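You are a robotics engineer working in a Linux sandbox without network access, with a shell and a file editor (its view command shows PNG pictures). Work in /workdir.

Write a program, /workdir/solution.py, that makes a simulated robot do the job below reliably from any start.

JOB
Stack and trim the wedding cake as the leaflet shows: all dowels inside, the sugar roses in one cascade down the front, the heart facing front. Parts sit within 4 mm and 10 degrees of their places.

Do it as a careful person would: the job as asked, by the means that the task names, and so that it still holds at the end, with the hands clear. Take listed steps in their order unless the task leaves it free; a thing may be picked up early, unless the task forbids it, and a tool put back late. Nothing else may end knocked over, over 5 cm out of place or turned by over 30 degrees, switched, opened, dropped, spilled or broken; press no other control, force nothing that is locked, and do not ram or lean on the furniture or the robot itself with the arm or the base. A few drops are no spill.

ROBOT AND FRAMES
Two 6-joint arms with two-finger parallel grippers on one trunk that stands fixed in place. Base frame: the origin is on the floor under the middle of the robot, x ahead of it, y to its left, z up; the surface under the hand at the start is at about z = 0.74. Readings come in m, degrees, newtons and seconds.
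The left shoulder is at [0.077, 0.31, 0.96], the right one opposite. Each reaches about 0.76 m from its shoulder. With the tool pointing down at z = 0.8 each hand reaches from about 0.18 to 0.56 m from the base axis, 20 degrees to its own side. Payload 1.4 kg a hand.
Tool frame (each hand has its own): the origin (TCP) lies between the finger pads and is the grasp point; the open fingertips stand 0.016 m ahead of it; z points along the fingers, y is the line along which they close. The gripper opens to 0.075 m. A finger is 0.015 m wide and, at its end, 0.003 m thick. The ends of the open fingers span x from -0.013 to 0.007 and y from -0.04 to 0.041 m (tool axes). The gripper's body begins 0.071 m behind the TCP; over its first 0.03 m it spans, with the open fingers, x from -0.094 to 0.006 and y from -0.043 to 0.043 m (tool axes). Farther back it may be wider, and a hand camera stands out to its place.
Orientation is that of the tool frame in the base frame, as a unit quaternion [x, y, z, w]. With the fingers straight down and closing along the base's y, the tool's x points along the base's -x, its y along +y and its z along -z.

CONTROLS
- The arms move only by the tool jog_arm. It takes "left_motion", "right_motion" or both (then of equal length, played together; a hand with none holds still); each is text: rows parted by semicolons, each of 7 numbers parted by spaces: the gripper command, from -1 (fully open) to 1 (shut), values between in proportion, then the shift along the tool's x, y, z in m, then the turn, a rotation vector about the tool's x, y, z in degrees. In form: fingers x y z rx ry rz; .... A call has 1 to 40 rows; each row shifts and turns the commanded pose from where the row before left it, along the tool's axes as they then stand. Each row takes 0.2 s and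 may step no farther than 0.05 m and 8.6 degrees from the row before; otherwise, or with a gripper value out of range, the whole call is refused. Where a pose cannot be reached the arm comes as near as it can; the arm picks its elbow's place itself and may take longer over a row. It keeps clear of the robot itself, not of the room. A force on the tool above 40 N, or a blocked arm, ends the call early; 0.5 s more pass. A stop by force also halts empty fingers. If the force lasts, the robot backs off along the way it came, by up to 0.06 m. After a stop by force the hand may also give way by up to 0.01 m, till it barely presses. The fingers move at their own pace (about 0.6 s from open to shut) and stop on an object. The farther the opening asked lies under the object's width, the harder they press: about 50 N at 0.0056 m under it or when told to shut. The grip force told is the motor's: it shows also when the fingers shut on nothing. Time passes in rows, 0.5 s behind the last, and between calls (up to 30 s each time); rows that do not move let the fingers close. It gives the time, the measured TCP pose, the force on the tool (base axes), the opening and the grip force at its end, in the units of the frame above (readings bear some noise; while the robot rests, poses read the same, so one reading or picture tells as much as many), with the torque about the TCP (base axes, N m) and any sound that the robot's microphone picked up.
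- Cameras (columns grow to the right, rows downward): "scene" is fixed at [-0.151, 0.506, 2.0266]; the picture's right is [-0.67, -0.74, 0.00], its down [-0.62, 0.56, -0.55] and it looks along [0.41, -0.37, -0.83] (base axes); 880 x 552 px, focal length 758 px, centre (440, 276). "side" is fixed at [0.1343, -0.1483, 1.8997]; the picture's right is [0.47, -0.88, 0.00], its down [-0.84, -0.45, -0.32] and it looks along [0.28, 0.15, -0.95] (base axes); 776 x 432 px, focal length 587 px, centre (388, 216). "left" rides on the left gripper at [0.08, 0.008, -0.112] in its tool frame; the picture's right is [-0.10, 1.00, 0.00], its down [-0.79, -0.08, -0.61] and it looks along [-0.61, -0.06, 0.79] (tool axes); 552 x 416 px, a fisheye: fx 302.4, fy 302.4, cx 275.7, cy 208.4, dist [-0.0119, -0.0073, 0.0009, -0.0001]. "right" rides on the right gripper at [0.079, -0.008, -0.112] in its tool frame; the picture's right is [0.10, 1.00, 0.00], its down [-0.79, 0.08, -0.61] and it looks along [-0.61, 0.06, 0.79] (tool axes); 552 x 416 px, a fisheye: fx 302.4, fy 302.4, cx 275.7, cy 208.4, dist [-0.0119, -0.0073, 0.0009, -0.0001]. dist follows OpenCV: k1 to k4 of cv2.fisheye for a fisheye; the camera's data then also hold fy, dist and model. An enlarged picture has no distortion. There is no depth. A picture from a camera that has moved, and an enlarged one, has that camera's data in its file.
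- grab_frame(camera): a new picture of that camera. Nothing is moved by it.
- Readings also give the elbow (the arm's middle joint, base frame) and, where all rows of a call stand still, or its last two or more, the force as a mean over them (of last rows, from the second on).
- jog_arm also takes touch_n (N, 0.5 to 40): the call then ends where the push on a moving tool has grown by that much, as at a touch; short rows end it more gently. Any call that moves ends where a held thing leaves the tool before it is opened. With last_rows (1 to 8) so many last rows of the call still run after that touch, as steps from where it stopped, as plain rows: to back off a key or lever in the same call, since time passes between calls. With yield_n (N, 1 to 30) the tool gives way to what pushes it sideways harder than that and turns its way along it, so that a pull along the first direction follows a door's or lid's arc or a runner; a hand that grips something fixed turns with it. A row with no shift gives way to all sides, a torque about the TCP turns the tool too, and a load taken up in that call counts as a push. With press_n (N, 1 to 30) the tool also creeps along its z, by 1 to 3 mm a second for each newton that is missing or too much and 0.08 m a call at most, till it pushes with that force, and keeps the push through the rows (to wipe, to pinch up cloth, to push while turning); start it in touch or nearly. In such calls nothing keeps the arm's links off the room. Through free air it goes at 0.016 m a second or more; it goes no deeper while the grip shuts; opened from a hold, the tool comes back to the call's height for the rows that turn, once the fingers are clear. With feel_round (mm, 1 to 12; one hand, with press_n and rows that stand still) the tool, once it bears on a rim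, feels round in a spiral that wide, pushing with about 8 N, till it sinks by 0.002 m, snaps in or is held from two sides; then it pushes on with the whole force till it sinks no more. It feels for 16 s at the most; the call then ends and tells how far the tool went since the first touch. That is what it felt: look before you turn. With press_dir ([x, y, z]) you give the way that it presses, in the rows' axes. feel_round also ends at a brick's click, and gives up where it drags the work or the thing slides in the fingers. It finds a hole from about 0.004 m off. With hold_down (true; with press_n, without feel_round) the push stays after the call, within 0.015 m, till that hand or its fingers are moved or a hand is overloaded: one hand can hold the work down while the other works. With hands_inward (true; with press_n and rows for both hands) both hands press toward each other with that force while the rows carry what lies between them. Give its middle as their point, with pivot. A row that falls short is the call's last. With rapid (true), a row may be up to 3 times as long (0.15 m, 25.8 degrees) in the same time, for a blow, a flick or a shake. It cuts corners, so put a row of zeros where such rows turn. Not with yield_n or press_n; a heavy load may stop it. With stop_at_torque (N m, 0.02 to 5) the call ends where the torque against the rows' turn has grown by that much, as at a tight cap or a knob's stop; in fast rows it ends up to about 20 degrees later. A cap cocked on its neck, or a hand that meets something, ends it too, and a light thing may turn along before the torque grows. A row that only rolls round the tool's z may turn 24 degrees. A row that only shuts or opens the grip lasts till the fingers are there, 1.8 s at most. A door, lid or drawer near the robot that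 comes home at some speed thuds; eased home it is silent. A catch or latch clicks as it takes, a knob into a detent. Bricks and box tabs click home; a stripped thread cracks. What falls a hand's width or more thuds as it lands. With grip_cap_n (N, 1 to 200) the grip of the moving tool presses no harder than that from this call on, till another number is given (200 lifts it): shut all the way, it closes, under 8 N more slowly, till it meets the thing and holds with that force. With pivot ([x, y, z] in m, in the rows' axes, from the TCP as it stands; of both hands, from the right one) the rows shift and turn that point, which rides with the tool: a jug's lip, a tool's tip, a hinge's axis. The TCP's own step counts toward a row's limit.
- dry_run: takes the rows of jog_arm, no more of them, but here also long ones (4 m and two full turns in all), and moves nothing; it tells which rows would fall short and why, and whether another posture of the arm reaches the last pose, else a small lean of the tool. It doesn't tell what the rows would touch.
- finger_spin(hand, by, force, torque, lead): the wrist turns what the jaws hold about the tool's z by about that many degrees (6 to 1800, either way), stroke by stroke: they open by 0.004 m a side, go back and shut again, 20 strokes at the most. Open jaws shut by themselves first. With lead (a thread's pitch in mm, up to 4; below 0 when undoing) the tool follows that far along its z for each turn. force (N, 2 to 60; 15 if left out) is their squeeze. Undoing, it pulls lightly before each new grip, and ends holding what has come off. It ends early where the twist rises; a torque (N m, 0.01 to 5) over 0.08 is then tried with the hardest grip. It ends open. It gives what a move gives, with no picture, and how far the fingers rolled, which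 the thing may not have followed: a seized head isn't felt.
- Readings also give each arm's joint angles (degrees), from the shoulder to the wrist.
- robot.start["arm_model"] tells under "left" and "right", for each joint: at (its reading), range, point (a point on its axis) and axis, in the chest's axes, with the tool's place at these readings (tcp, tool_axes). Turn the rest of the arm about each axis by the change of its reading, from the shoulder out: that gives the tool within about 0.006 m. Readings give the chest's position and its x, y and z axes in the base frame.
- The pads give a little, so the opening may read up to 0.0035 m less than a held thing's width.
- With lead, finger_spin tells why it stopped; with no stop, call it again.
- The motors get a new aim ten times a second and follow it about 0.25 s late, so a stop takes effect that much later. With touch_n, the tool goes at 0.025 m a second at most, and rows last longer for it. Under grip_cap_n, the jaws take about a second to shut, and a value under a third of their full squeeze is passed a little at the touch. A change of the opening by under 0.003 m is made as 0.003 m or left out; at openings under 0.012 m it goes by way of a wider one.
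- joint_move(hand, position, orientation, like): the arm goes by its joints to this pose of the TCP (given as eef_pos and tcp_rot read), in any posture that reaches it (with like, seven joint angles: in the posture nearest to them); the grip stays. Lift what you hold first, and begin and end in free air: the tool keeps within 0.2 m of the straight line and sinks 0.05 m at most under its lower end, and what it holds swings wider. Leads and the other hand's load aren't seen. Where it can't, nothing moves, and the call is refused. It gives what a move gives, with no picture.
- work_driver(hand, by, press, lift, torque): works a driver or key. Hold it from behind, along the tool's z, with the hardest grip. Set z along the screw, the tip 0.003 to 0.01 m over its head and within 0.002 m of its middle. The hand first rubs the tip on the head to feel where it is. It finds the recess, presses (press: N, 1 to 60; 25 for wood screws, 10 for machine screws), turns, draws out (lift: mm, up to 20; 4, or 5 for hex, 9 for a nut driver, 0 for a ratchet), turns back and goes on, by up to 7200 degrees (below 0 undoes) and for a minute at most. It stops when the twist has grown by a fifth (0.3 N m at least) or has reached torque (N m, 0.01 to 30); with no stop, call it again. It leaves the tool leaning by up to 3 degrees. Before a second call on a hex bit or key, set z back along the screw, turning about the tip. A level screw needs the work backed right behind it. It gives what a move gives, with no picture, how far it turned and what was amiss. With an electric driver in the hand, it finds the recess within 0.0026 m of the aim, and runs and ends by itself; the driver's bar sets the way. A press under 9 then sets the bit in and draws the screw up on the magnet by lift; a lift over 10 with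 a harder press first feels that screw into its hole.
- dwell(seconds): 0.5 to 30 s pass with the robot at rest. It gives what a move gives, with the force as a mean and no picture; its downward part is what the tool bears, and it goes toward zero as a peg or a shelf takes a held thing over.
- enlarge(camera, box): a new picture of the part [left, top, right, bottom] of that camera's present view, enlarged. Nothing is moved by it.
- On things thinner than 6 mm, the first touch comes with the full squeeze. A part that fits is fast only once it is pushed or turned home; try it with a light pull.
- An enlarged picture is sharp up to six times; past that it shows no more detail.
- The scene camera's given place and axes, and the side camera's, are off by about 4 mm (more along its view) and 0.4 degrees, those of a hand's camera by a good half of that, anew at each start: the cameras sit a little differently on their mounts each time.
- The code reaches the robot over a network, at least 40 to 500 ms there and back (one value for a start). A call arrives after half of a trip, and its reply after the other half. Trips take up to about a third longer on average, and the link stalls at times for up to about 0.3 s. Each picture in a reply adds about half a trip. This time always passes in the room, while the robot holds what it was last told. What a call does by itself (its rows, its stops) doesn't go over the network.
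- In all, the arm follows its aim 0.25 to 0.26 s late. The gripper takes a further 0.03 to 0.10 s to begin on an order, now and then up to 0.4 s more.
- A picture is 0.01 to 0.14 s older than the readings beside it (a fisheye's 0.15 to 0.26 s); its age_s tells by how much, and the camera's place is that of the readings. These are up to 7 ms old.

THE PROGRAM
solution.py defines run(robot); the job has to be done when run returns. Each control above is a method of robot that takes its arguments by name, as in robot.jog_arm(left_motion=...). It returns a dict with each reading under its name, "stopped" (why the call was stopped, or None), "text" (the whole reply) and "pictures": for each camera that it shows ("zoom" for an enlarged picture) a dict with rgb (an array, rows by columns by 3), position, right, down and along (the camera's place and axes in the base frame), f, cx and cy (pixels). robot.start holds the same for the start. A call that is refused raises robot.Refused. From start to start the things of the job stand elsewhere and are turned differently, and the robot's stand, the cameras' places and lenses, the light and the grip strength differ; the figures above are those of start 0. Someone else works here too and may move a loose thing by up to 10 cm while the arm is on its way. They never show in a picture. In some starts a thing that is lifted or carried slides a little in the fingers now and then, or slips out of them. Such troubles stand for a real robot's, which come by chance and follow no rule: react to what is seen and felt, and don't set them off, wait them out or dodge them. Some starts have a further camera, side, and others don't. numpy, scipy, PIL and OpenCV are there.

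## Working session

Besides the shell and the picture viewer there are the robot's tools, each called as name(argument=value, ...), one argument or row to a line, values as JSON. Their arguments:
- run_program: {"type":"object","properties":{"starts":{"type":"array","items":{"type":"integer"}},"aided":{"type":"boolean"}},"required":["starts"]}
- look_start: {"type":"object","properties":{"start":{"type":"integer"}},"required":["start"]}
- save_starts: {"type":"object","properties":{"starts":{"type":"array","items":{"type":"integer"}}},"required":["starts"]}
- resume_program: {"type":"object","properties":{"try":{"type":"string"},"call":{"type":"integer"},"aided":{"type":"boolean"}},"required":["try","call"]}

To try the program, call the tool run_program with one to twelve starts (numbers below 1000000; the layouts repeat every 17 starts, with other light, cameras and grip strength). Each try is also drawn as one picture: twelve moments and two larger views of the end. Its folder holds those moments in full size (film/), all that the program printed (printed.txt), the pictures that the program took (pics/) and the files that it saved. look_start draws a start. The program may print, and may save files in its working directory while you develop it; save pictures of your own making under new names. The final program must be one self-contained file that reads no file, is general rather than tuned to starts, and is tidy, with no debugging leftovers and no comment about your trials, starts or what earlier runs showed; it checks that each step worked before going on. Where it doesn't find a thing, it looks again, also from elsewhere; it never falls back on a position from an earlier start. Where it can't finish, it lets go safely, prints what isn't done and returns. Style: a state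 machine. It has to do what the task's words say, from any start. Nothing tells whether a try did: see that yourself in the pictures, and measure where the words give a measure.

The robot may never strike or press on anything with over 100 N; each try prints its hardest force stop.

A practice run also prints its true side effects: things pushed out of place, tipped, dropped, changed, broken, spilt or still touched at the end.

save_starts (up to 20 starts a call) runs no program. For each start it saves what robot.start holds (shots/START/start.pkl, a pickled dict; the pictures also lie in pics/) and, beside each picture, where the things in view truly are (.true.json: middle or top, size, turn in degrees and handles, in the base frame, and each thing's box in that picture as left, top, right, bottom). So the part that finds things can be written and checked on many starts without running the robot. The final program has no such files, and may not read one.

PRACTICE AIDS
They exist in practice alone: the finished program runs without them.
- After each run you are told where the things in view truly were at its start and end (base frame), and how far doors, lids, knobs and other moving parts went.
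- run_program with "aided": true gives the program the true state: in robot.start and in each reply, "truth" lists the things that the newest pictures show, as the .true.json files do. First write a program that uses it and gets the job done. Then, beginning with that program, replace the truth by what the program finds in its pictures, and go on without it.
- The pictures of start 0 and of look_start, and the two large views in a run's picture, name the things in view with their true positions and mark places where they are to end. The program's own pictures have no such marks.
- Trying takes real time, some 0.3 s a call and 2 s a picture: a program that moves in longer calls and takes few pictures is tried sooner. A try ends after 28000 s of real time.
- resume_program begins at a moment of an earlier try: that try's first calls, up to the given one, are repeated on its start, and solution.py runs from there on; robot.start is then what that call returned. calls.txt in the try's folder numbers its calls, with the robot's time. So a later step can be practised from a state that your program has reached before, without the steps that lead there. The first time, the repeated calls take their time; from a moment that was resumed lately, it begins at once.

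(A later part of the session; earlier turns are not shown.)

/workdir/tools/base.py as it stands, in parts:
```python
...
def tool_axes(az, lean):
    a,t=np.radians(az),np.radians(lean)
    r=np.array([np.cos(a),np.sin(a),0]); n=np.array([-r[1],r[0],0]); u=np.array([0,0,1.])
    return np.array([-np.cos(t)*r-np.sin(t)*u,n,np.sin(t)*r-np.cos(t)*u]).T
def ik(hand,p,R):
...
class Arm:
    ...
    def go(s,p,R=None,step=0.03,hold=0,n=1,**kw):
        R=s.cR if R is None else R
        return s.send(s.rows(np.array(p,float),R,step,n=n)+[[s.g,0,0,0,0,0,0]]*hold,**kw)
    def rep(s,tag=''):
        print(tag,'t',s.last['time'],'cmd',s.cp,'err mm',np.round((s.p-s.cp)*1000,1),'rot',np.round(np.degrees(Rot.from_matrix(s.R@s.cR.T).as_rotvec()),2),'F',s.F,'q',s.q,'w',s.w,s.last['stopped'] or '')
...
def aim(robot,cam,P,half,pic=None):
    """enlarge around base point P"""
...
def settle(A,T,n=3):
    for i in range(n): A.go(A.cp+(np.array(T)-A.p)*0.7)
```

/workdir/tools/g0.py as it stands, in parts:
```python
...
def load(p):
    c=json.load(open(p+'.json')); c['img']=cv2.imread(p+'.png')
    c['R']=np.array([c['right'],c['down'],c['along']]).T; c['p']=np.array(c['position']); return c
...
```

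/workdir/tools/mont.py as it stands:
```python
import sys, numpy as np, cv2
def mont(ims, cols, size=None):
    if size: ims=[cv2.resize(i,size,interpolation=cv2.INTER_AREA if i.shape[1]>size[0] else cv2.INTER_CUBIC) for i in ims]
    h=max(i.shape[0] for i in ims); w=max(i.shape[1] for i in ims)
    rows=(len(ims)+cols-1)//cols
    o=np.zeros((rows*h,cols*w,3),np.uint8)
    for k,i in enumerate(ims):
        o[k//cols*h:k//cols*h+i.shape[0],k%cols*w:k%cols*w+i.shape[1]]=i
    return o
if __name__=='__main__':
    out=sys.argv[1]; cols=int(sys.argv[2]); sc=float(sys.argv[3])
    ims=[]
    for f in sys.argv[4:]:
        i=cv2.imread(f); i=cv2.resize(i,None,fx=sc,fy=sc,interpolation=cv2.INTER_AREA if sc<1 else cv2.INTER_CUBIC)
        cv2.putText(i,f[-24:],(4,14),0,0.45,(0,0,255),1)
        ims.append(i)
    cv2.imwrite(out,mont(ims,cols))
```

View /workdir/my/m1.png

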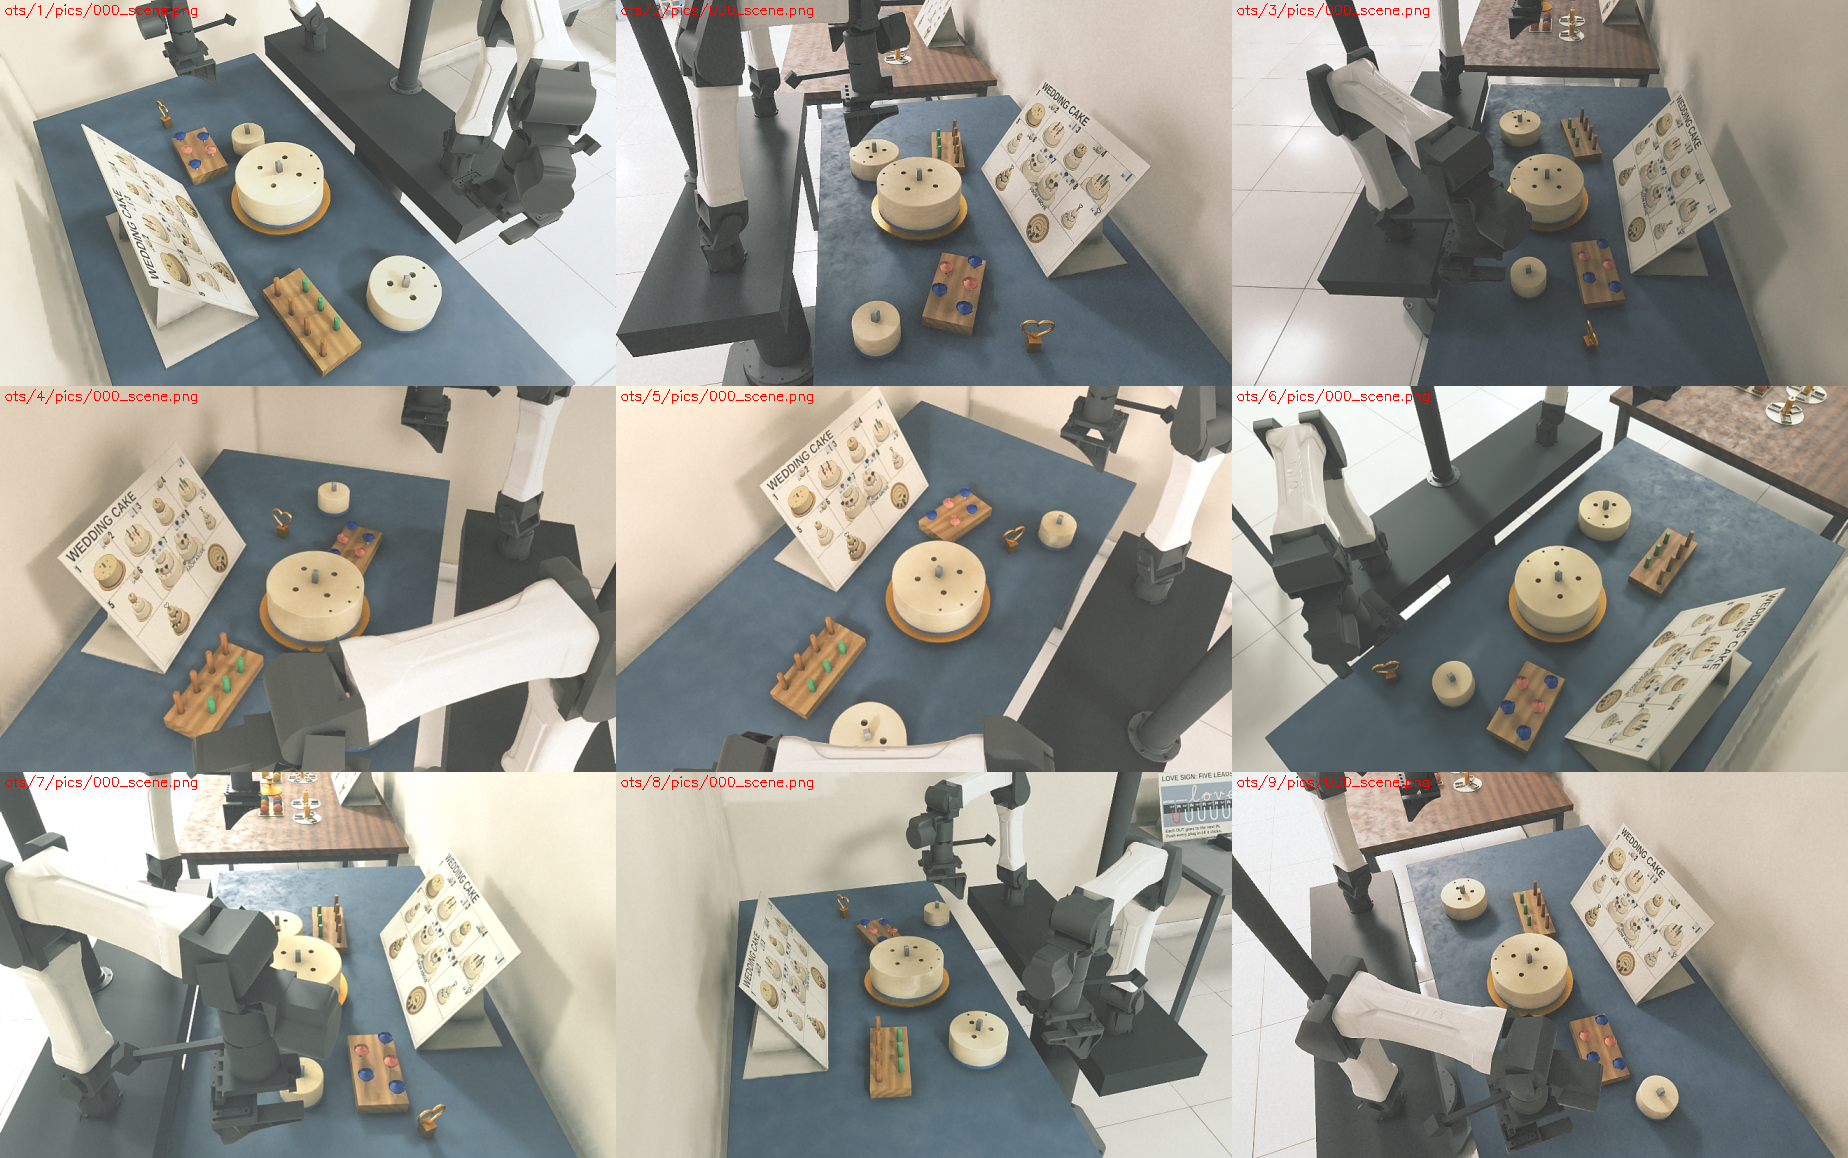

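View /workdir/my/m2.png

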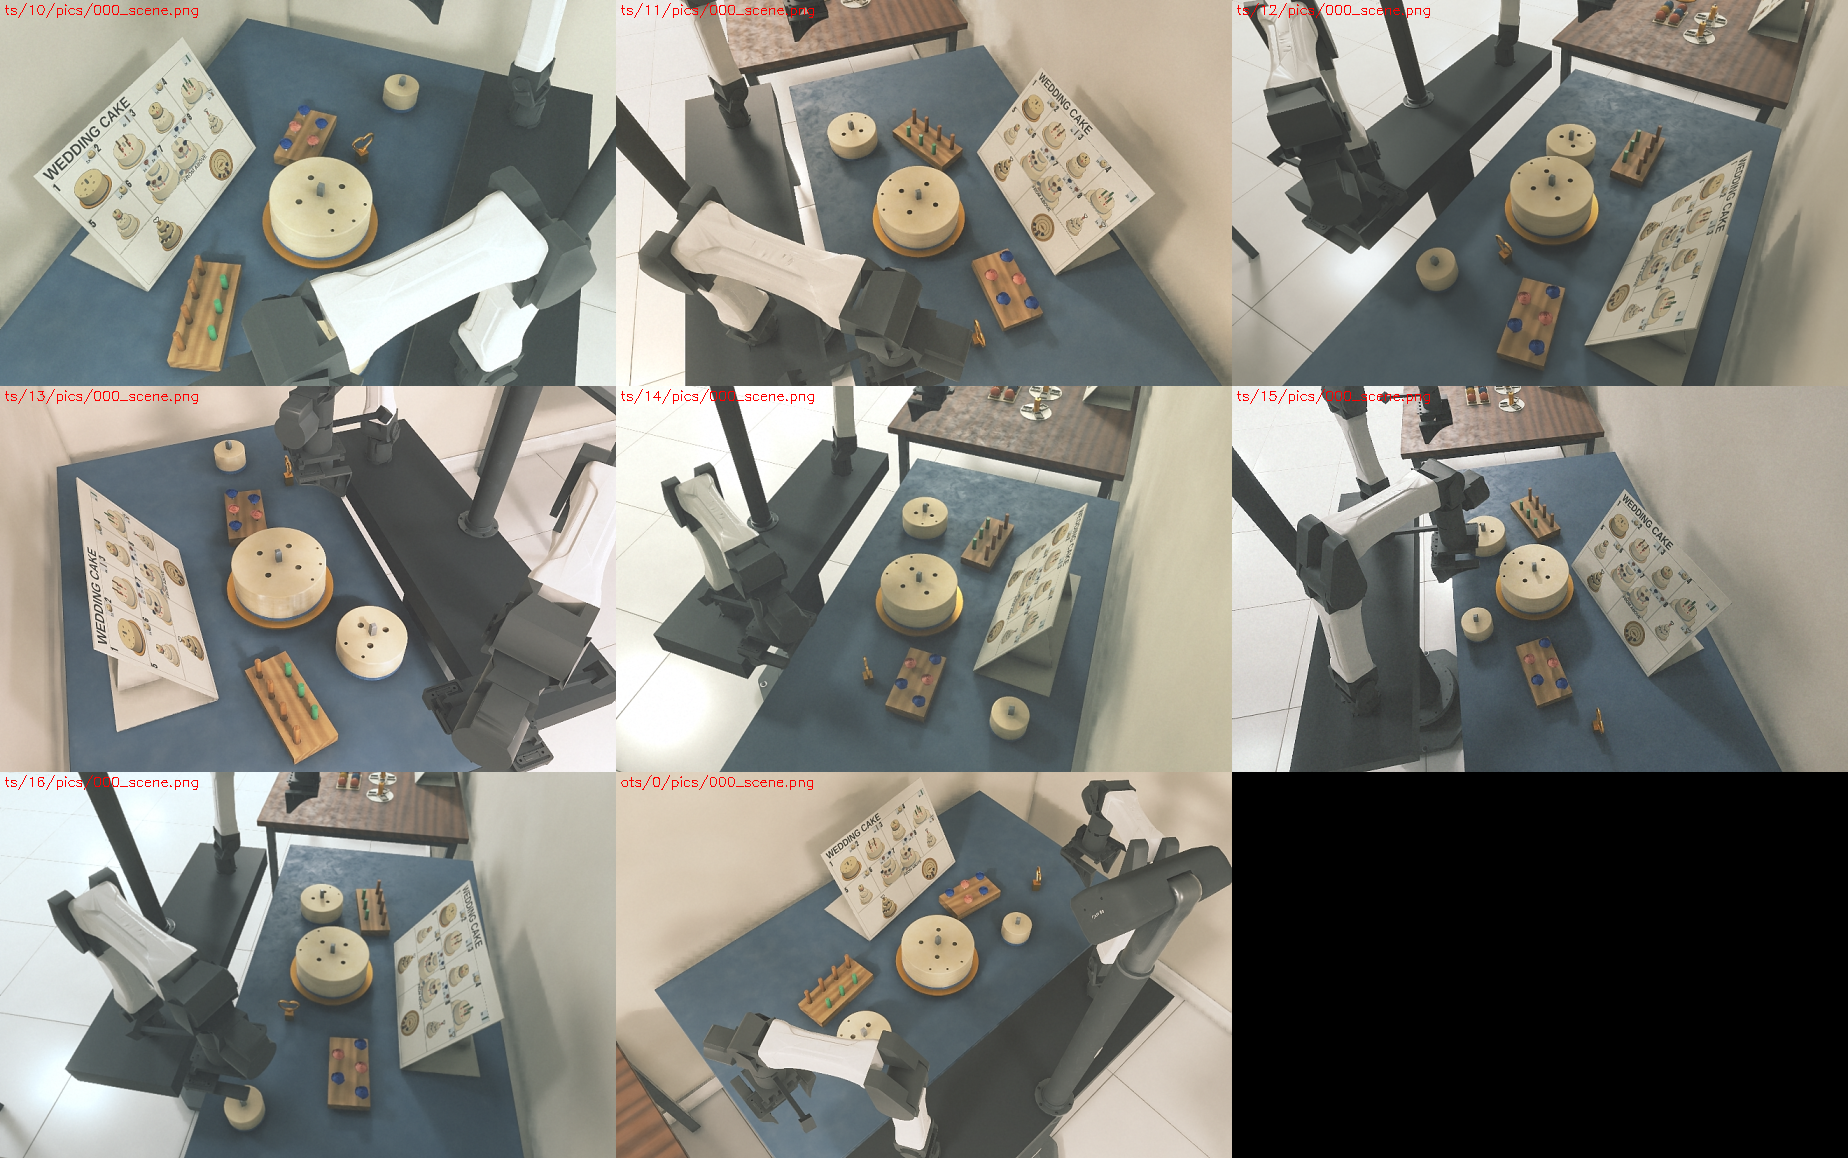

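```bash
cd /workdir && cat > tools/lay.py <<'EOF'
import json,glob,pickle,numpy as np
def truth(n):
    T={}
    for f in sorted(glob.glob('/workdir/shots/%d/pics/*.true.json'%n)):
        for t in json.load(open(f))['things']:
            T[(t['name'],tuple(t['centre']))]=t
    return list(T.values())
if __name__=='__main__':
  for n in range(17):
    T=truth(n); s=pickle.load(open('shots/%d/start.pkl'%n,'rb'))
    def g(k):
        x=[t for t in T if k in t['name']]
        if not x: return '%-18s'%'   -'
        c=np.mean([t['centre'] for t in x],0); return '%.3f %6.3f %4.0f '%(c[0],c[1],x[0]['yaw'])
    print('%2d'%n,'L',g('large'),'M',g('medium'),'S',g('small'),'H',g('heart'),'D',g('long dowel'),'B',g('flower block'),'side' if 'side' in s['pictures'] else '    ',np.round(s['left_eef_pos'],2),np.round(s['right_eef_pos'],2))
EOF
python3 tools/lay.py
```

```text
 0 L    -               M 0.388  0.210   90  S 0.375 -0.352 -147  H 0.457 -0.537  138  D 0.589  0.177  -82  B 0.565 -0.346  -96  side [0.27 0.45 1.01] [ 0.25 -0.47  1.01]
 1 L    -               M 0.319  0.457 -129  S 0.381 -0.116  -17  H 0.539 -0.322  102  D 0.526  0.403  -85  B 0.511 -0.147  -92  side [0.19 0.52 1.01] [ 0.4  -0.3   0.89]
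 2 L 0.450 -0.100  -90  M 0.360  0.120  -84  S 0.315 -0.431  -31  H 0.588 -0.499  169  D 0.602  0.150 -100  B    -               side [0.28 0.44 1.01] [ 0.31 -0.13  1.01]
 3 L    -               M 0.300  0.215  161  S 0.364 -0.358  102  H 0.504 -0.502  -68  D 0.530  0.195  -76  B 0.528 -0.328  -81  side [0.27 0.46 1.01] [ 0.26 -0.47  1.01]
 4 L    -               M 0.323  0.122  -16  S 0.505 -0.520 -160  H 0.602 -0.362  -16  D 0.605  0.136 -101  B 0.412 -0.328  -99  side [0.28 0.45 1.01] [ 0.25 -0.48  1.01]
 5 L    -               M 0.380  0.254 -130  S 0.309 -0.436  -84  H 0.384 -0.337 -122  D 0.591  0.178  -88  B 0.550 -0.346 -104  side [0.27 0.45 1.01] [ 0.25 -0.47  1.01]
 6 L    -               M 0.324  0.238  -18  S 0.374 -0.364   82  H 0.251 -0.439   58  D 0.554  0.226  -86  B 0.520 -0.291  -76  side [0.25 0.47 1.01] [ 0.27 -0.46  1.01]
 7 L    -               M 0.352  0.268 -174  S 0.392 -0.224 -102  H 0.615 -0.325 -160  D 0.523  0.299  -93  B    -               side [0.22 0.51 1.01] [ 0.29 -0.42  1.01]
 8 L 0.450 -0.100  -90  M 0.339  0.180  -43  S 0.270 -0.430  175  H 0.567 -0.543  126  D 0.582  0.176 -100  B    -               side [0.28 0.45 1.01] [ 0.3  -0.15  1.01]
 9 L    -               M 0.354  0.316  144  S 0.613 -0.457   -5  H 0.327 -0.346    7  D 0.570  0.190  -96  B 0.543 -0.298  -95  side [0.26 0.46 1.03] [ 0.27 -0.46  1.01]
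10 L    -               M 0.291  0.289   48  S 0.345 -0.392 -111  H 0.375 -0.162   52  D 0.548  0.321  -75  B 0.514 -0.169  -89  side [0.22 0.51 1.01] [ 0.3  -0.41  1.01]
11 L    -               M 0.353  0.223  117  S 0.324 -0.382  177  H 0.472 -0.432  -93  D 0.578  0.154  -62  B 0.581 -0.345  -88  side [0.27 0.45 1.01] [ 0.25 -0.48  1.01]
12 L    -               M 0.395  0.119   97  S 0.316 -0.386   -1  H 0.424 -0.276  161  D 0.601  0.193  -90  B 0.558 -0.381  -77  side [0.27 0.45 1.01] [ 0.25 -0.48  1.01]
13 L 0.400 -0.050  -90  M 0.272  0.156   89  S 0.396 -0.544  -47  H 0.265 -0.412   87  D 0.491  0.228  -79  B    -               side [0.26 0.47 1.01] [ 0.26 -0.08  1.01]
14 L    -               M 0.352  0.265    6  S 0.764 -0.307 -170  H 0.414 -0.312  125  D 0.589  0.238  -97  B 0.531 -0.285  -89  side [0.25 0.48 1.01] [ 0.27 -0.45  1.01]
15 L 0.500  0.000  -90  M 0.373  0.230 -109  S 0.318 -0.101   -5  H 0.575 -0.428   86  D 0.580  0.311  -70  B    -               side [0.24 0.5  1.01] [ 0.26 -0.06  1.01]
16 L    -               M 0.382  0.274  109  S 0.309 -0.422  128  H 0.357 -0.157 -176  D 0.575  0.289  -80  B 0.530 -0.294  -84  side [0.24 0.49 1.01] [ 0.28 -0.44  1.01]
```

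```bash
cd /workdir && ls runs/007_start0/pics/*.png | tr '\n' ' '; echo; python3 - <<'EOF'
import pickle,numpy as np
for r in ['005_start0','005_start2','006_start0']:
    L=pickle.load(open('runs/%s/log.pkl'%r,'rb')); print(r,len(L),L[0].keys(),sum(x['pic'] is not None for x in L))
p=[x for x in L if x['pic'] is not None][0]['pic']; print({k:(v if k!='rgb' else v.shape) for k,v in p.items()})
EOF
cat runs/007_start0/pics/$(ls runs/007_start0/pics | grep zoom.json | head -1); python3 tools/mont.py my/m1.png 4 0.8 $(ls runs/007_start0/pics/*.png | tail -n +5 | head -12)
```

```text
runs/007_start0/pics/000_left.png runs/007_start0/pics/000_right.png runs/007_start0/pics/000_scene.png runs/007_start0/pics/000_side.png runs/007_start0/pics/003_left.png runs/007_start0/pics/004_zoom.png runs/007_start0/pics/010_left.png runs/007_start0/pics/012_zoom.png runs/007_start0/pics/014_left.png runs/007_start0/pics/015_zoom.png runs/007_start0/pics/018_left.png runs/007_start0/pics/019_zoom.png runs/007_start0/pics/020_left.png runs/007_start0/pics/021_zoom.png runs/007_start0/pics/026_right.png runs/007_start0/pics/027_zoom.png runs/007_start0/pics/029_right.png runs/007_start0/pics/030_zoom.png runs/007_start0/pics/031_right.png runs/007_start0/pics/032_zoom.png runs/007_start0/pics/033_scene.png runs/007_start0/pics/034_zoom.png runs/007_start0/pics/035_side.png runs/007_start0/pics/036_zoom.png runs/007_start0/pics/040_right.png runs/007_start0/pics/041_zoom.png runs/007_start0/pics/047_right.png runs/007_start0/pics/048_zoom.png runs/007_start0/pics/050_right.png runs/007_start0/pics/052_zoom.png runs/007_start0/pics/054_right.png runs/007_start0/pics/055_zoom.png runs/007_start0/pics/056_right.png runs/007_start0/pics/057_zoom.png runs/007_start0/pics/063_left.png runs/007_start0/pics/064_zoom.png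 runs/007_start0/pics/065_left.png runs/007_start0/pics/066_zoom.png runs/007_start0/pics/067_scene.png runs/007_start0/pics/068_zoom.png runs/007_start0/pics/069_side.png runs/007_start0/pics/070_zoom.png 
005_start0 180 dict_keys(['hand', 'qc', 'p', 'R', 'q', 'F', 'pic', 't']) 90
005_start2 180 dict_keys(['hand', 'qc', 'p', 'R', 'q', 'F', 'pic', 't']) 90
006_start0 240 dict_keys(['hand', 'qc', 'p', 'R', 'q', 'F', 'j', 't', 'pic']) 80
{'position': array([0.3529, 0.0032, 0.9997]), 'right': array([0.7533, 0.655 , 0.06  ]), 'down': array([ 0.148 , -0.2577,  0.9548]), 'along': array([ 0.6408, -0.7104, -0.291 ]), 'f': 302.4, 'cx': 275.7, 'cy': 208.4, 'fy': 302.4, 'dist': array([-0.0119, -0.0073,  0.0009, -0.0001]), 'model': 'fisheye', 'age_s': 0.202, 'rgb': (416, 552, 3)}
{"position": [0.4462, 0.2787, 0.9324], "right": [0.2296, 0.972, 0.0515], "down": [0.2858, -0.1178, 0.9511], "along": [0.9304, -0.2036, -0.3048], "f": 655.4, "cx": 293.2, "cy": 594.9, "age_s": 0.222}
```

View /workdir/my/m1.png

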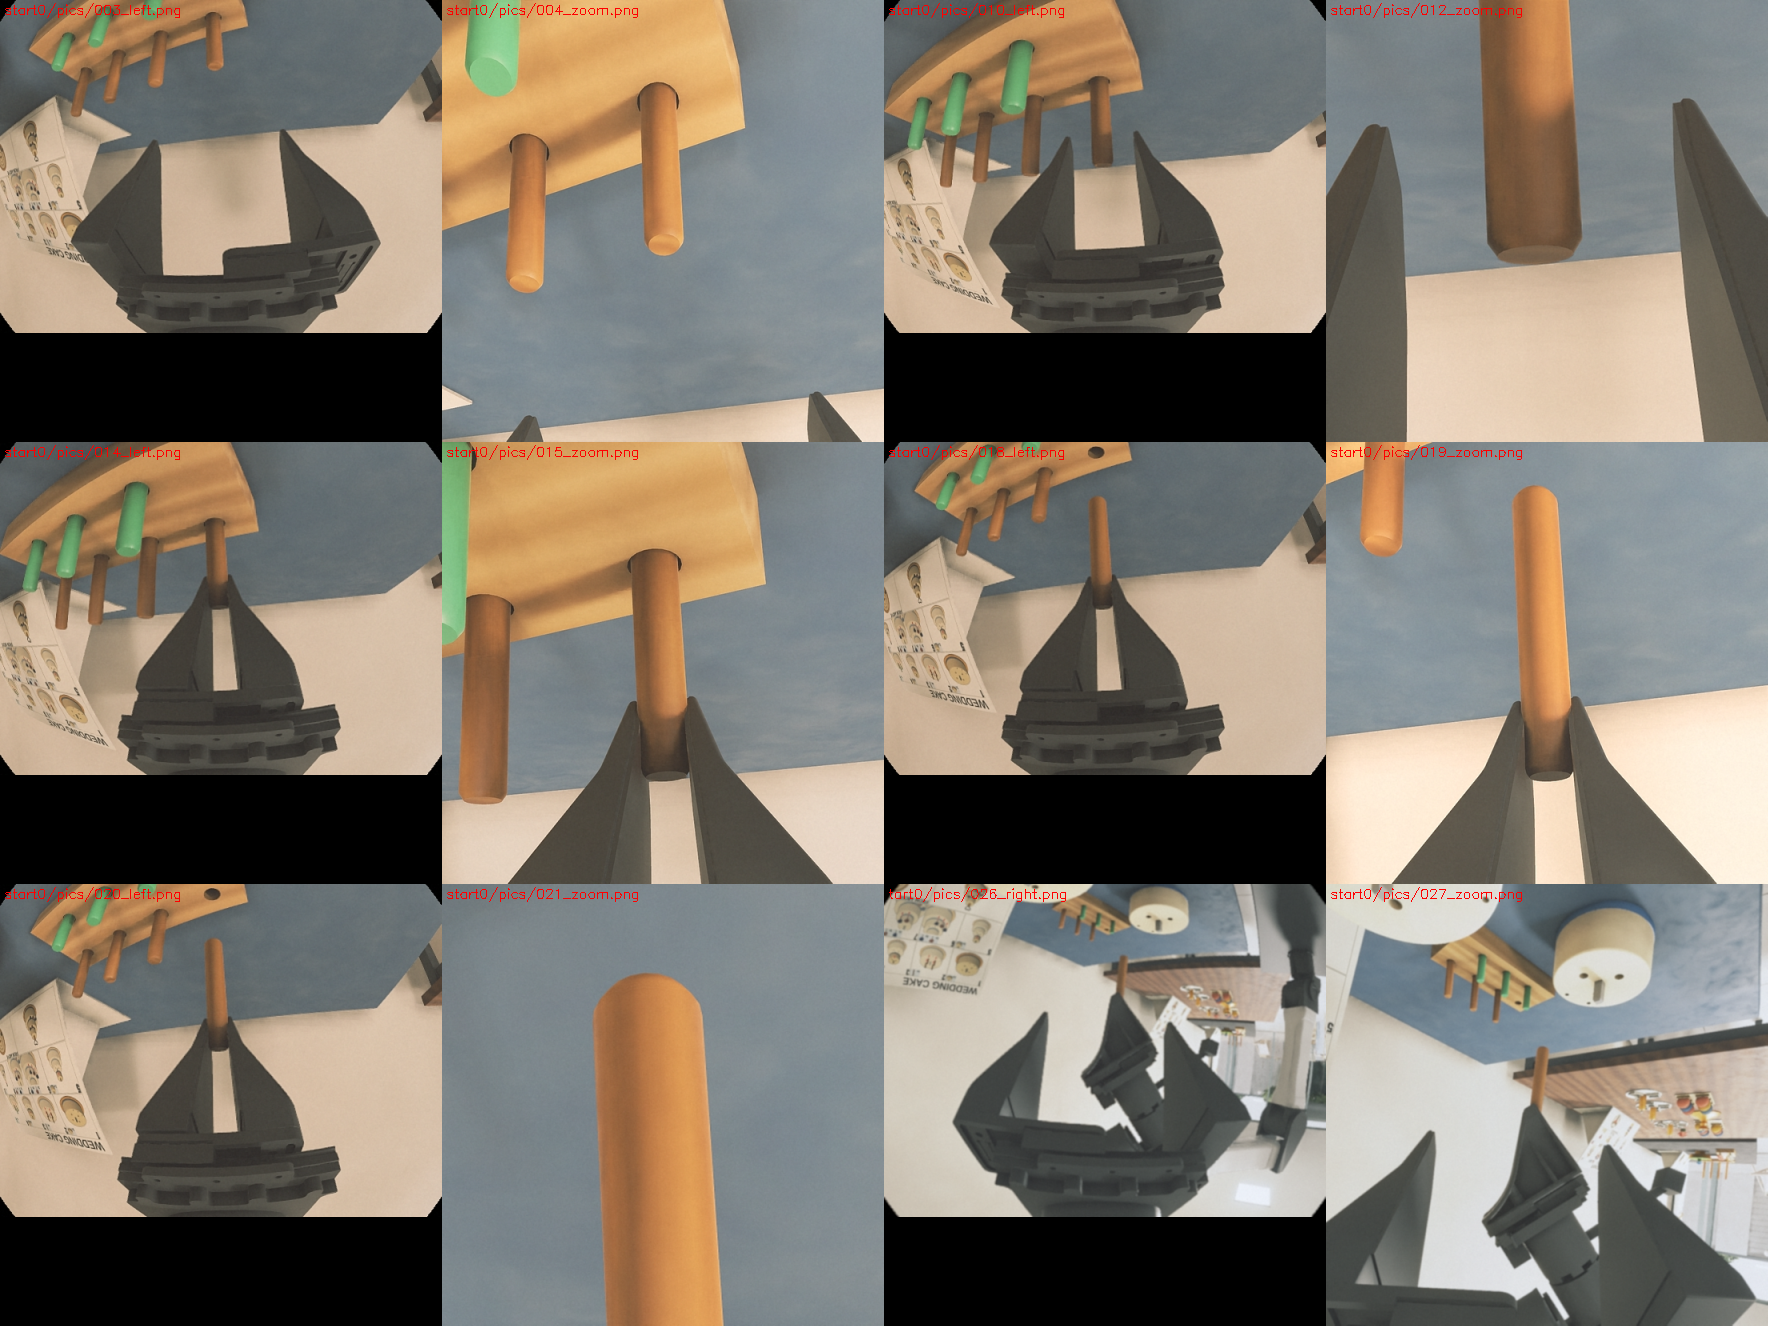

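```bash
cd /workdir && p=runs/007_start0/pics; python3 tools/mont.py my/m1.png 4 0.8 $p/040_right.png $p/041_zoom.png $p/047_right.png $p/048_zoom.png $p/052_zoom.png $p/054_right.png $p/055_zoom.png $p/057_zoom.png $p/063_left.png $p/064_zoom.png $p/065_left.png $p/066_zoom.png
```

```text
(no output)
```

View /workdir/my/m1.png

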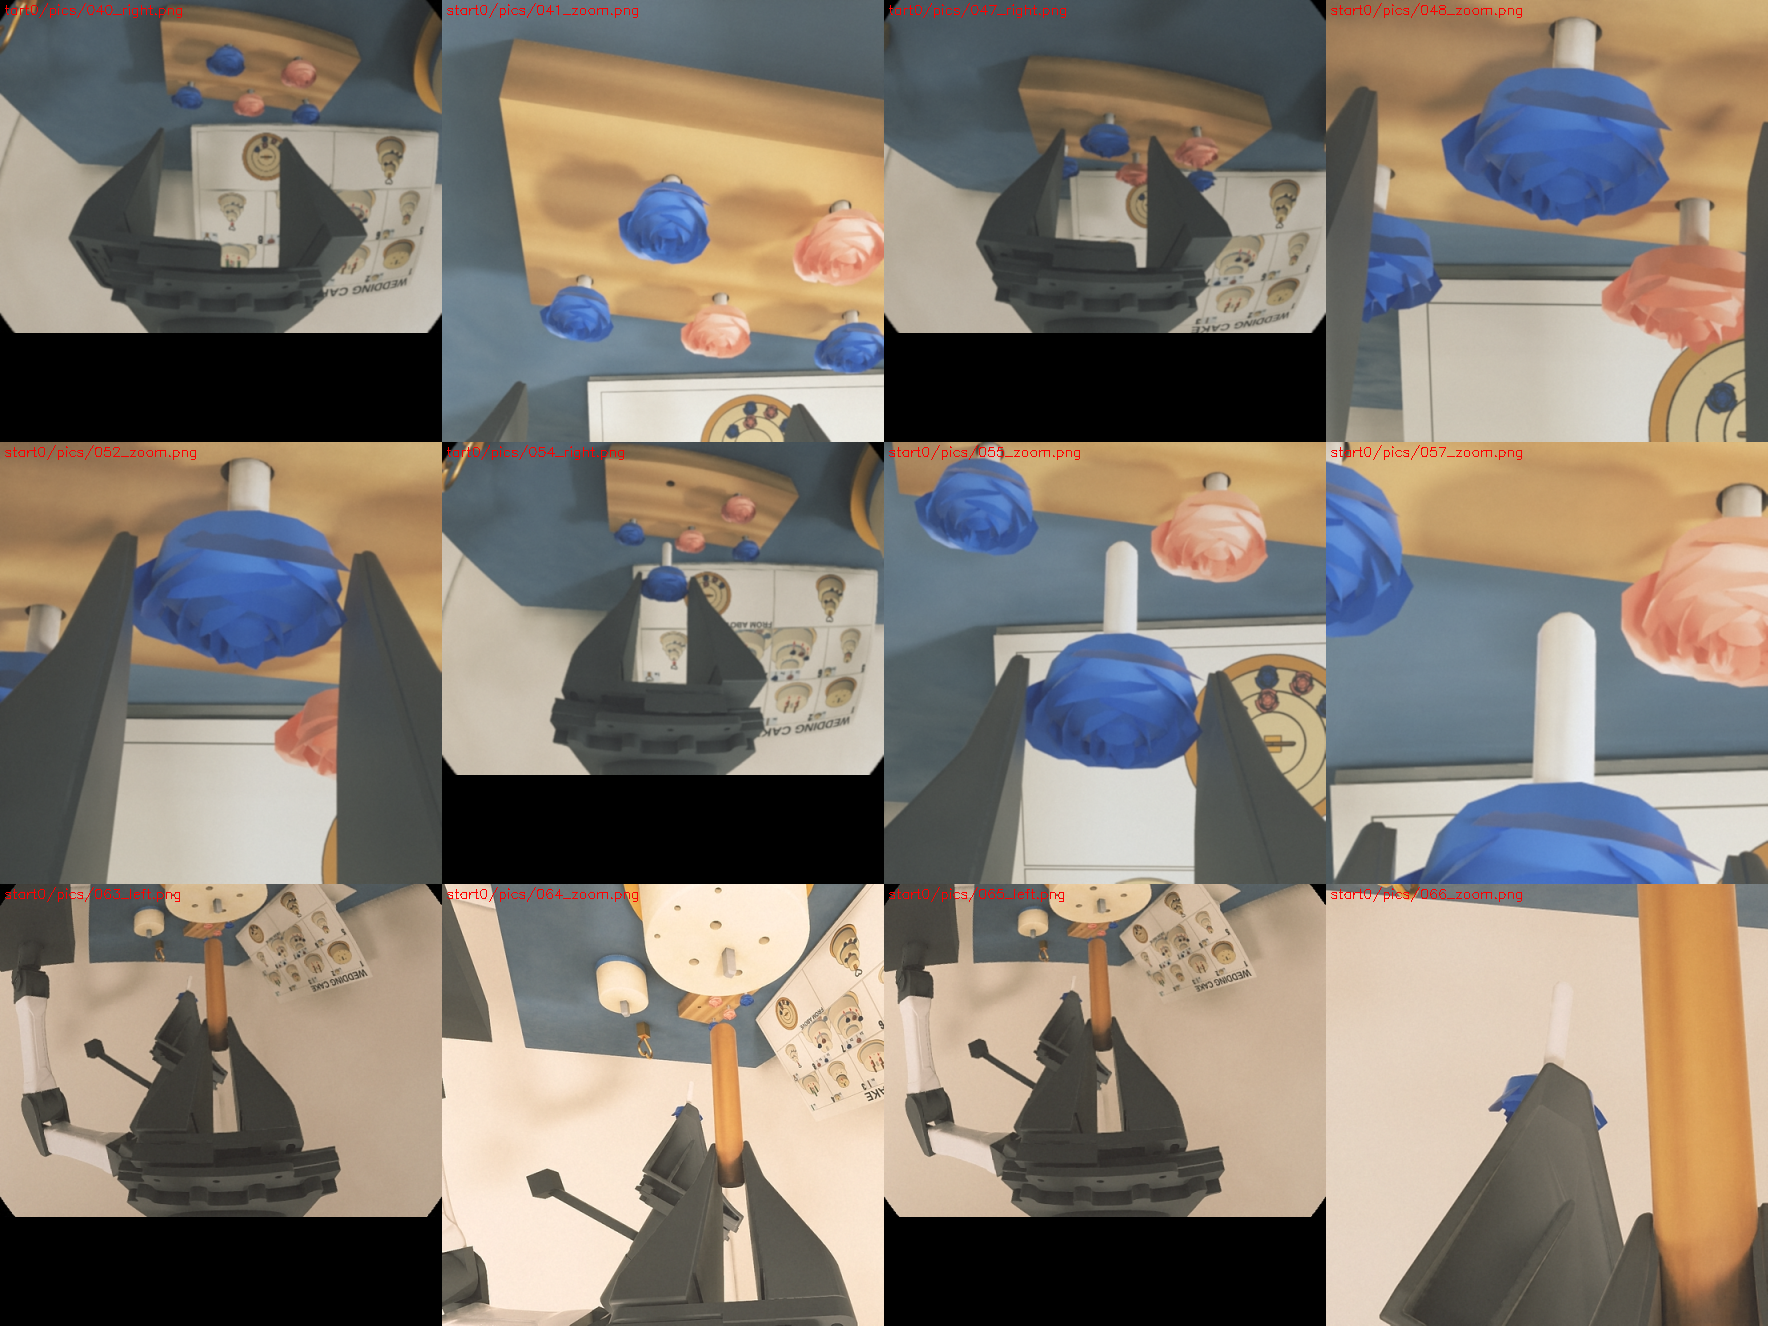

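```bash
cd /workdir && cat >> tools/base.py <<'EOF'
CAM={'left':np.array([0.08,0.008,-0.112]),'right':np.array([0.079,-0.008,-0.112])}
def view_pose(hand,T,az,elev,dist,off=22):
    a,e=np.radians([az,elev]); eye=np.array(T)+dist*np.array([-np.cos(a)*np.cos(e),-np.sin(a)*np.cos(e),np.sin(e)])
    R=tool_axes(az,90-elev-37.7+off); return eye-R@CAM[hand],R
def G(w): return 1-2*w/0.075
EOF
cat > tools/e3.py <<'EOF'
def run(robot):
    L=Arm(robot,'left'); Q=Arm(robot,'right')
    def tr(n): return [x for x in robot.start['truth'] if n in x['name']][0]
    C=np.array([0.45,-0.1,0.85]); M=np.array([0.388,0.21,0.804]); S=np.array([0.375,-0.352,0.792]); H=np.array([0.457,-0.537,0.78])
    def look(A,T,az,el,d,halves,off=22):
        p,R=view_pose(A.hand,T,az,el,d,off); print(A.hand,ik(A.hand,p,R)[0],p)
        A.go(p,R,hold=2); pic=robot.grab_frame(camera=A.hand)['pictures'][A.hand]
        for h in halves: aim(robot,A.hand,T,h,pic)
    look(L,M,0,65,0.25,[110],18); look(L,M,-20,35,0.25,[110])
    L.go([0.35,0.15,1.05],tool_axes(-30,35))
    look(L,C,-45,55,0.28,[130],15); look(L,C,-45,20,0.30,[130,45]); 
    L.go([0.3,0.3,1.05],tool_axes(-30,35))
    look(Q,S,0,55,0.2,[90]); look(Q,S,10,25,0.22,[90,35])
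    Q.go([0.35,-0.45,0.98],tool_axes(0,30))
    look(Q,H,-42,25,0.22,[75]); look(Q,H,-80,35,0.22,[75]); look(Q,H,-10,45,0.22,[75])
    # small tier
    P=S+[0,0,0.016]; az=-12
    Q.g=G(0.034); Q.go(P+[0,0,0.1],tool_axes(az,35)); Q.go(P+[0,0,0.005],step=0.02); settle(Q,P,2)
    Q.g=1; Q.go(Q.cp,n=8,grip_cap_n=7); c=Q.cp.copy(); cR=Q.cR.copy()
    Q.go(Q.cp+[0,0,0.15],step=0.02); Q.go([0.42,-0.12,1.16],tool_axes(28,35),hold=2)
    B=Q.p-[0,0,0.068]
    for el,d in ((0,0.25),(-35,0.25)):
        p,R=view_pose('left',B,-70,el,d,15 if el else 25); print(ik('left',p,R)[0],p)
        L.go([0.3,0.25,1.05],R); L.go(p,R,hold=2); pic=robot.grab_frame(camera='left')['pictures']['left']
        aim(robot,'left',B,90,pic); aim(robot,'left',B,40,pic)
    L.go([0.3,0.25,1.05])
    Q.go(c+[0,0,0.15],cR); Q.go(c+[0,0,0.003],step=0.015); Q.g=G(0.04); Q.go(Q.cp,n=2); Q.go(Q.cp+[0,0,0.12])
    # heart
    P=np.array([0.457,-0.537,0.764]); az=-42
    Q.g=G(0.05); Q.go(P+[-0.03,0.03,0.12],tool_axes(az,35)); Q.go(P+[0,0,0.015],step=0.02); settle(Q,P,2); robot.grab_frame(camera='right')
    Q.g=1; Q.go(Q.cp,n=8,grip_cap_n=15); Q.rep(); robot.enlarge(camera='right',box=[126,0,426,300]); c=Q.cp.copy(); cR=Q.cR.copy()
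    Q.go(Q.cp+[0,0,0.2],step=0.02); Q.go([0.42,-0.1,1.12],tool_axes(28,35),hold=2); robot.enlarge(camera='right',box=[126,0,426,300])
    B=Q.p-[0,0,0.024]
    for el,d in ((0,0.25),(-35,0.25)):
        p,R=view_pose('left',B,-70,el,d,15 if el else 25); print(ik('left',p,R)[0],p)
        L.go([0.3,0.25,1.05],R); L.go(p,R,hold=2); pic=robot.grab_frame(camera='left')['pictures']['left']
        aim(robot,'left',B,70,pic); aim(robot,'left',B,35,pic)
EOF
cat tools/base.py tools/e3.py > solution.py
```

```text
(no output)
```

run_program(
  starts=[0],
  aided=true,
)

```text
start 0: the program ran to its end; ended at 114 s after 74 calls; force stops 0; side effects: cake topper is still touched; picture: runs/014_start0/film.png
truly, at the start (base frame, m): long dowel middle [0.578, 0.251, 0.786], turned -82.0 degrees; long dowel middle [0.585, 0.202, 0.786], turned -82.0 degrees; long dowel middle [0.592, 0.152, 0.786], turned -82.0 degrees; long dowel middle [0.599, 0.103, 0.786], turned -82.0 degrees; medium cake tier middle [0.388, 0.21, 0.786], turned 90.0 degrees; short dowel middle [0.532, 0.219, 0.777], turned -82.0 degrees; short dowel middle [0.539, 0.17, 0.777], turned -82.0 degrees; short dowel middle [0.546, 0.12, 0.777], turned -82.0 degrees; small cake tier middle [0.375, -0.352, 0.78], turned -147.0 degrees; blue sugar rose middle [0.599, -0.29, 0.775], turned -96.0 degrees; pink sugar rose middle [0.592, -0.349, 0.775], turned -96.0 degrees; blue sugar rose middle [0.586, -0.409, 0.775], turned -96.0 degrees; pink sugar rose middle [0.542, -0.314, 0.775], turned -96.0 degrees; blue sugar rose middle [0.535, -0.373, 0.775], turned -96.0 degrees; heart topper middle [0.457, -0.537, 0.78], turned 138.0 degrees; sugar flower block middle [0.565, -0.346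, 0.754], turned -96.0 degrees
truly, at the end (base frame, m): long dowel middle [0.578, 0.251, 0.786], turned -82.0 degrees; long dowel middle [0.585, 0.202, 0.786], turned -82.0 degrees; long dowel middle [0.592, 0.152, 0.786], turned -82.0 degrees; long dowel middle [0.599, 0.103, 0.786], turned -82.0 degrees; medium cake tier middle [0.388, 0.21, 0.786], turned 90.0 degrees; short dowel middle [0.532, 0.219, 0.777], turned -82.0 degrees; short dowel middle [0.539, 0.17, 0.777], turned -82.0 degrees; short dowel middle [0.546, 0.12, 0.777], turned -82.0 degrees; small cake tier middle [0.369, -0.354, 0.78], turned -146.0 degrees; blue sugar rose middle [0.599, -0.29, 0.775], turned -96.0 degrees; pink sugar rose middle [0.592, -0.349, 0.775], turned -96.0 degrees; blue sugar rose middle [0.586, -0.409, 0.775], turned -96.0 degrees; pink sugar rose middle [0.542, -0.314, 0.775], turned -96.0 degrees; blue sugar rose middle [0.535, -0.373, 0.775], turned -96.0 degrees; heart topper middle [0.416, -0.1, 1.136], turned -152.0 degrees; large cake tier middle [0.45, -0.1, 0.81], turned -90.0 degrees
left [-16.0435  17.4869  95.8777  61.5407   1.4628 -15.9784] [0.3723 0.202  0.9264]
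left [-14.2781 -24.849  145.7392  19.95    -3.6205   4.4337] [0.3177 0.2271 0.9114]
left None [ 0.4029 -0.0642  0.987 ]
left [-47.8299  -1.7382 127.8009  -0.3295   2.2978  -1.6523] [ 0.3423 -0.0036  0.9522]
right [ -8.3882   6.1077 122.2359  32.5478   2.7636  -7.923 ] [ 0.3719 -0.344   0.8762]
right [-24.821  -25.9227 160.7968   1.4617  25.6521 -24.3979] [ 0.3116 -0.3551  0.8718]
right [-23.6021  10.185  135.5118 -13.5055 -13.8439  12.2378] [ 0.4156 -0.4889  0.8598]
right [-17.068   27.9165  98.6864  32.9691 -34.3332  56.5604] [ 0.4565 -0.4882  0.8696]
right [-33.6543  22.8116 102.9529  27.0312  11.3235 -20.906 ] [ 0.427  -0.5236  0.8766]
[-33.201   -7.942  107.119    6.5417 -35.7574   9.3393] [ 0.3683 -0.011   1.1421]
[-32.2206   8.2213 143.0635 -76.7069 -36.7669  -9.3761] [ 0.3719 -0.0211  1.0473]
 t 92.6 cmd [ 0.4611 -0.5392  0.7637] err mm [-1.8  0.5  3. ] rot [-0.02  0.2  -0.2 ] F [-2.3  1.7  0.6] q [-29.2  38.8   0.  109.3  -2.3  97.5  10.7] w 0.0218 
[-29.5151  -9.8308 106.6294   9.706  -39.2987  10.6289] [0.3699 0.0107 1.1502]
[-28.4173   4.955  144.5606 -75.7666 -40.426  -10.7039] [0.3735 0.0006 1.0554]
```

```bash
cd /workdir && cat runs/014_start0/log.txt; python3 tools/mont.py my/m1.png 4 0.85 $(ls runs/014_start0/pics/*zoom.png | head -12); python3 tools/mont.py my/m2.png 4 0.85 $(ls runs/014_start0/pics/*zoom.png | tail -n +13)
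```

```text
RESYNC 
RESYNC 
RESYNC 
RESYNC 
```

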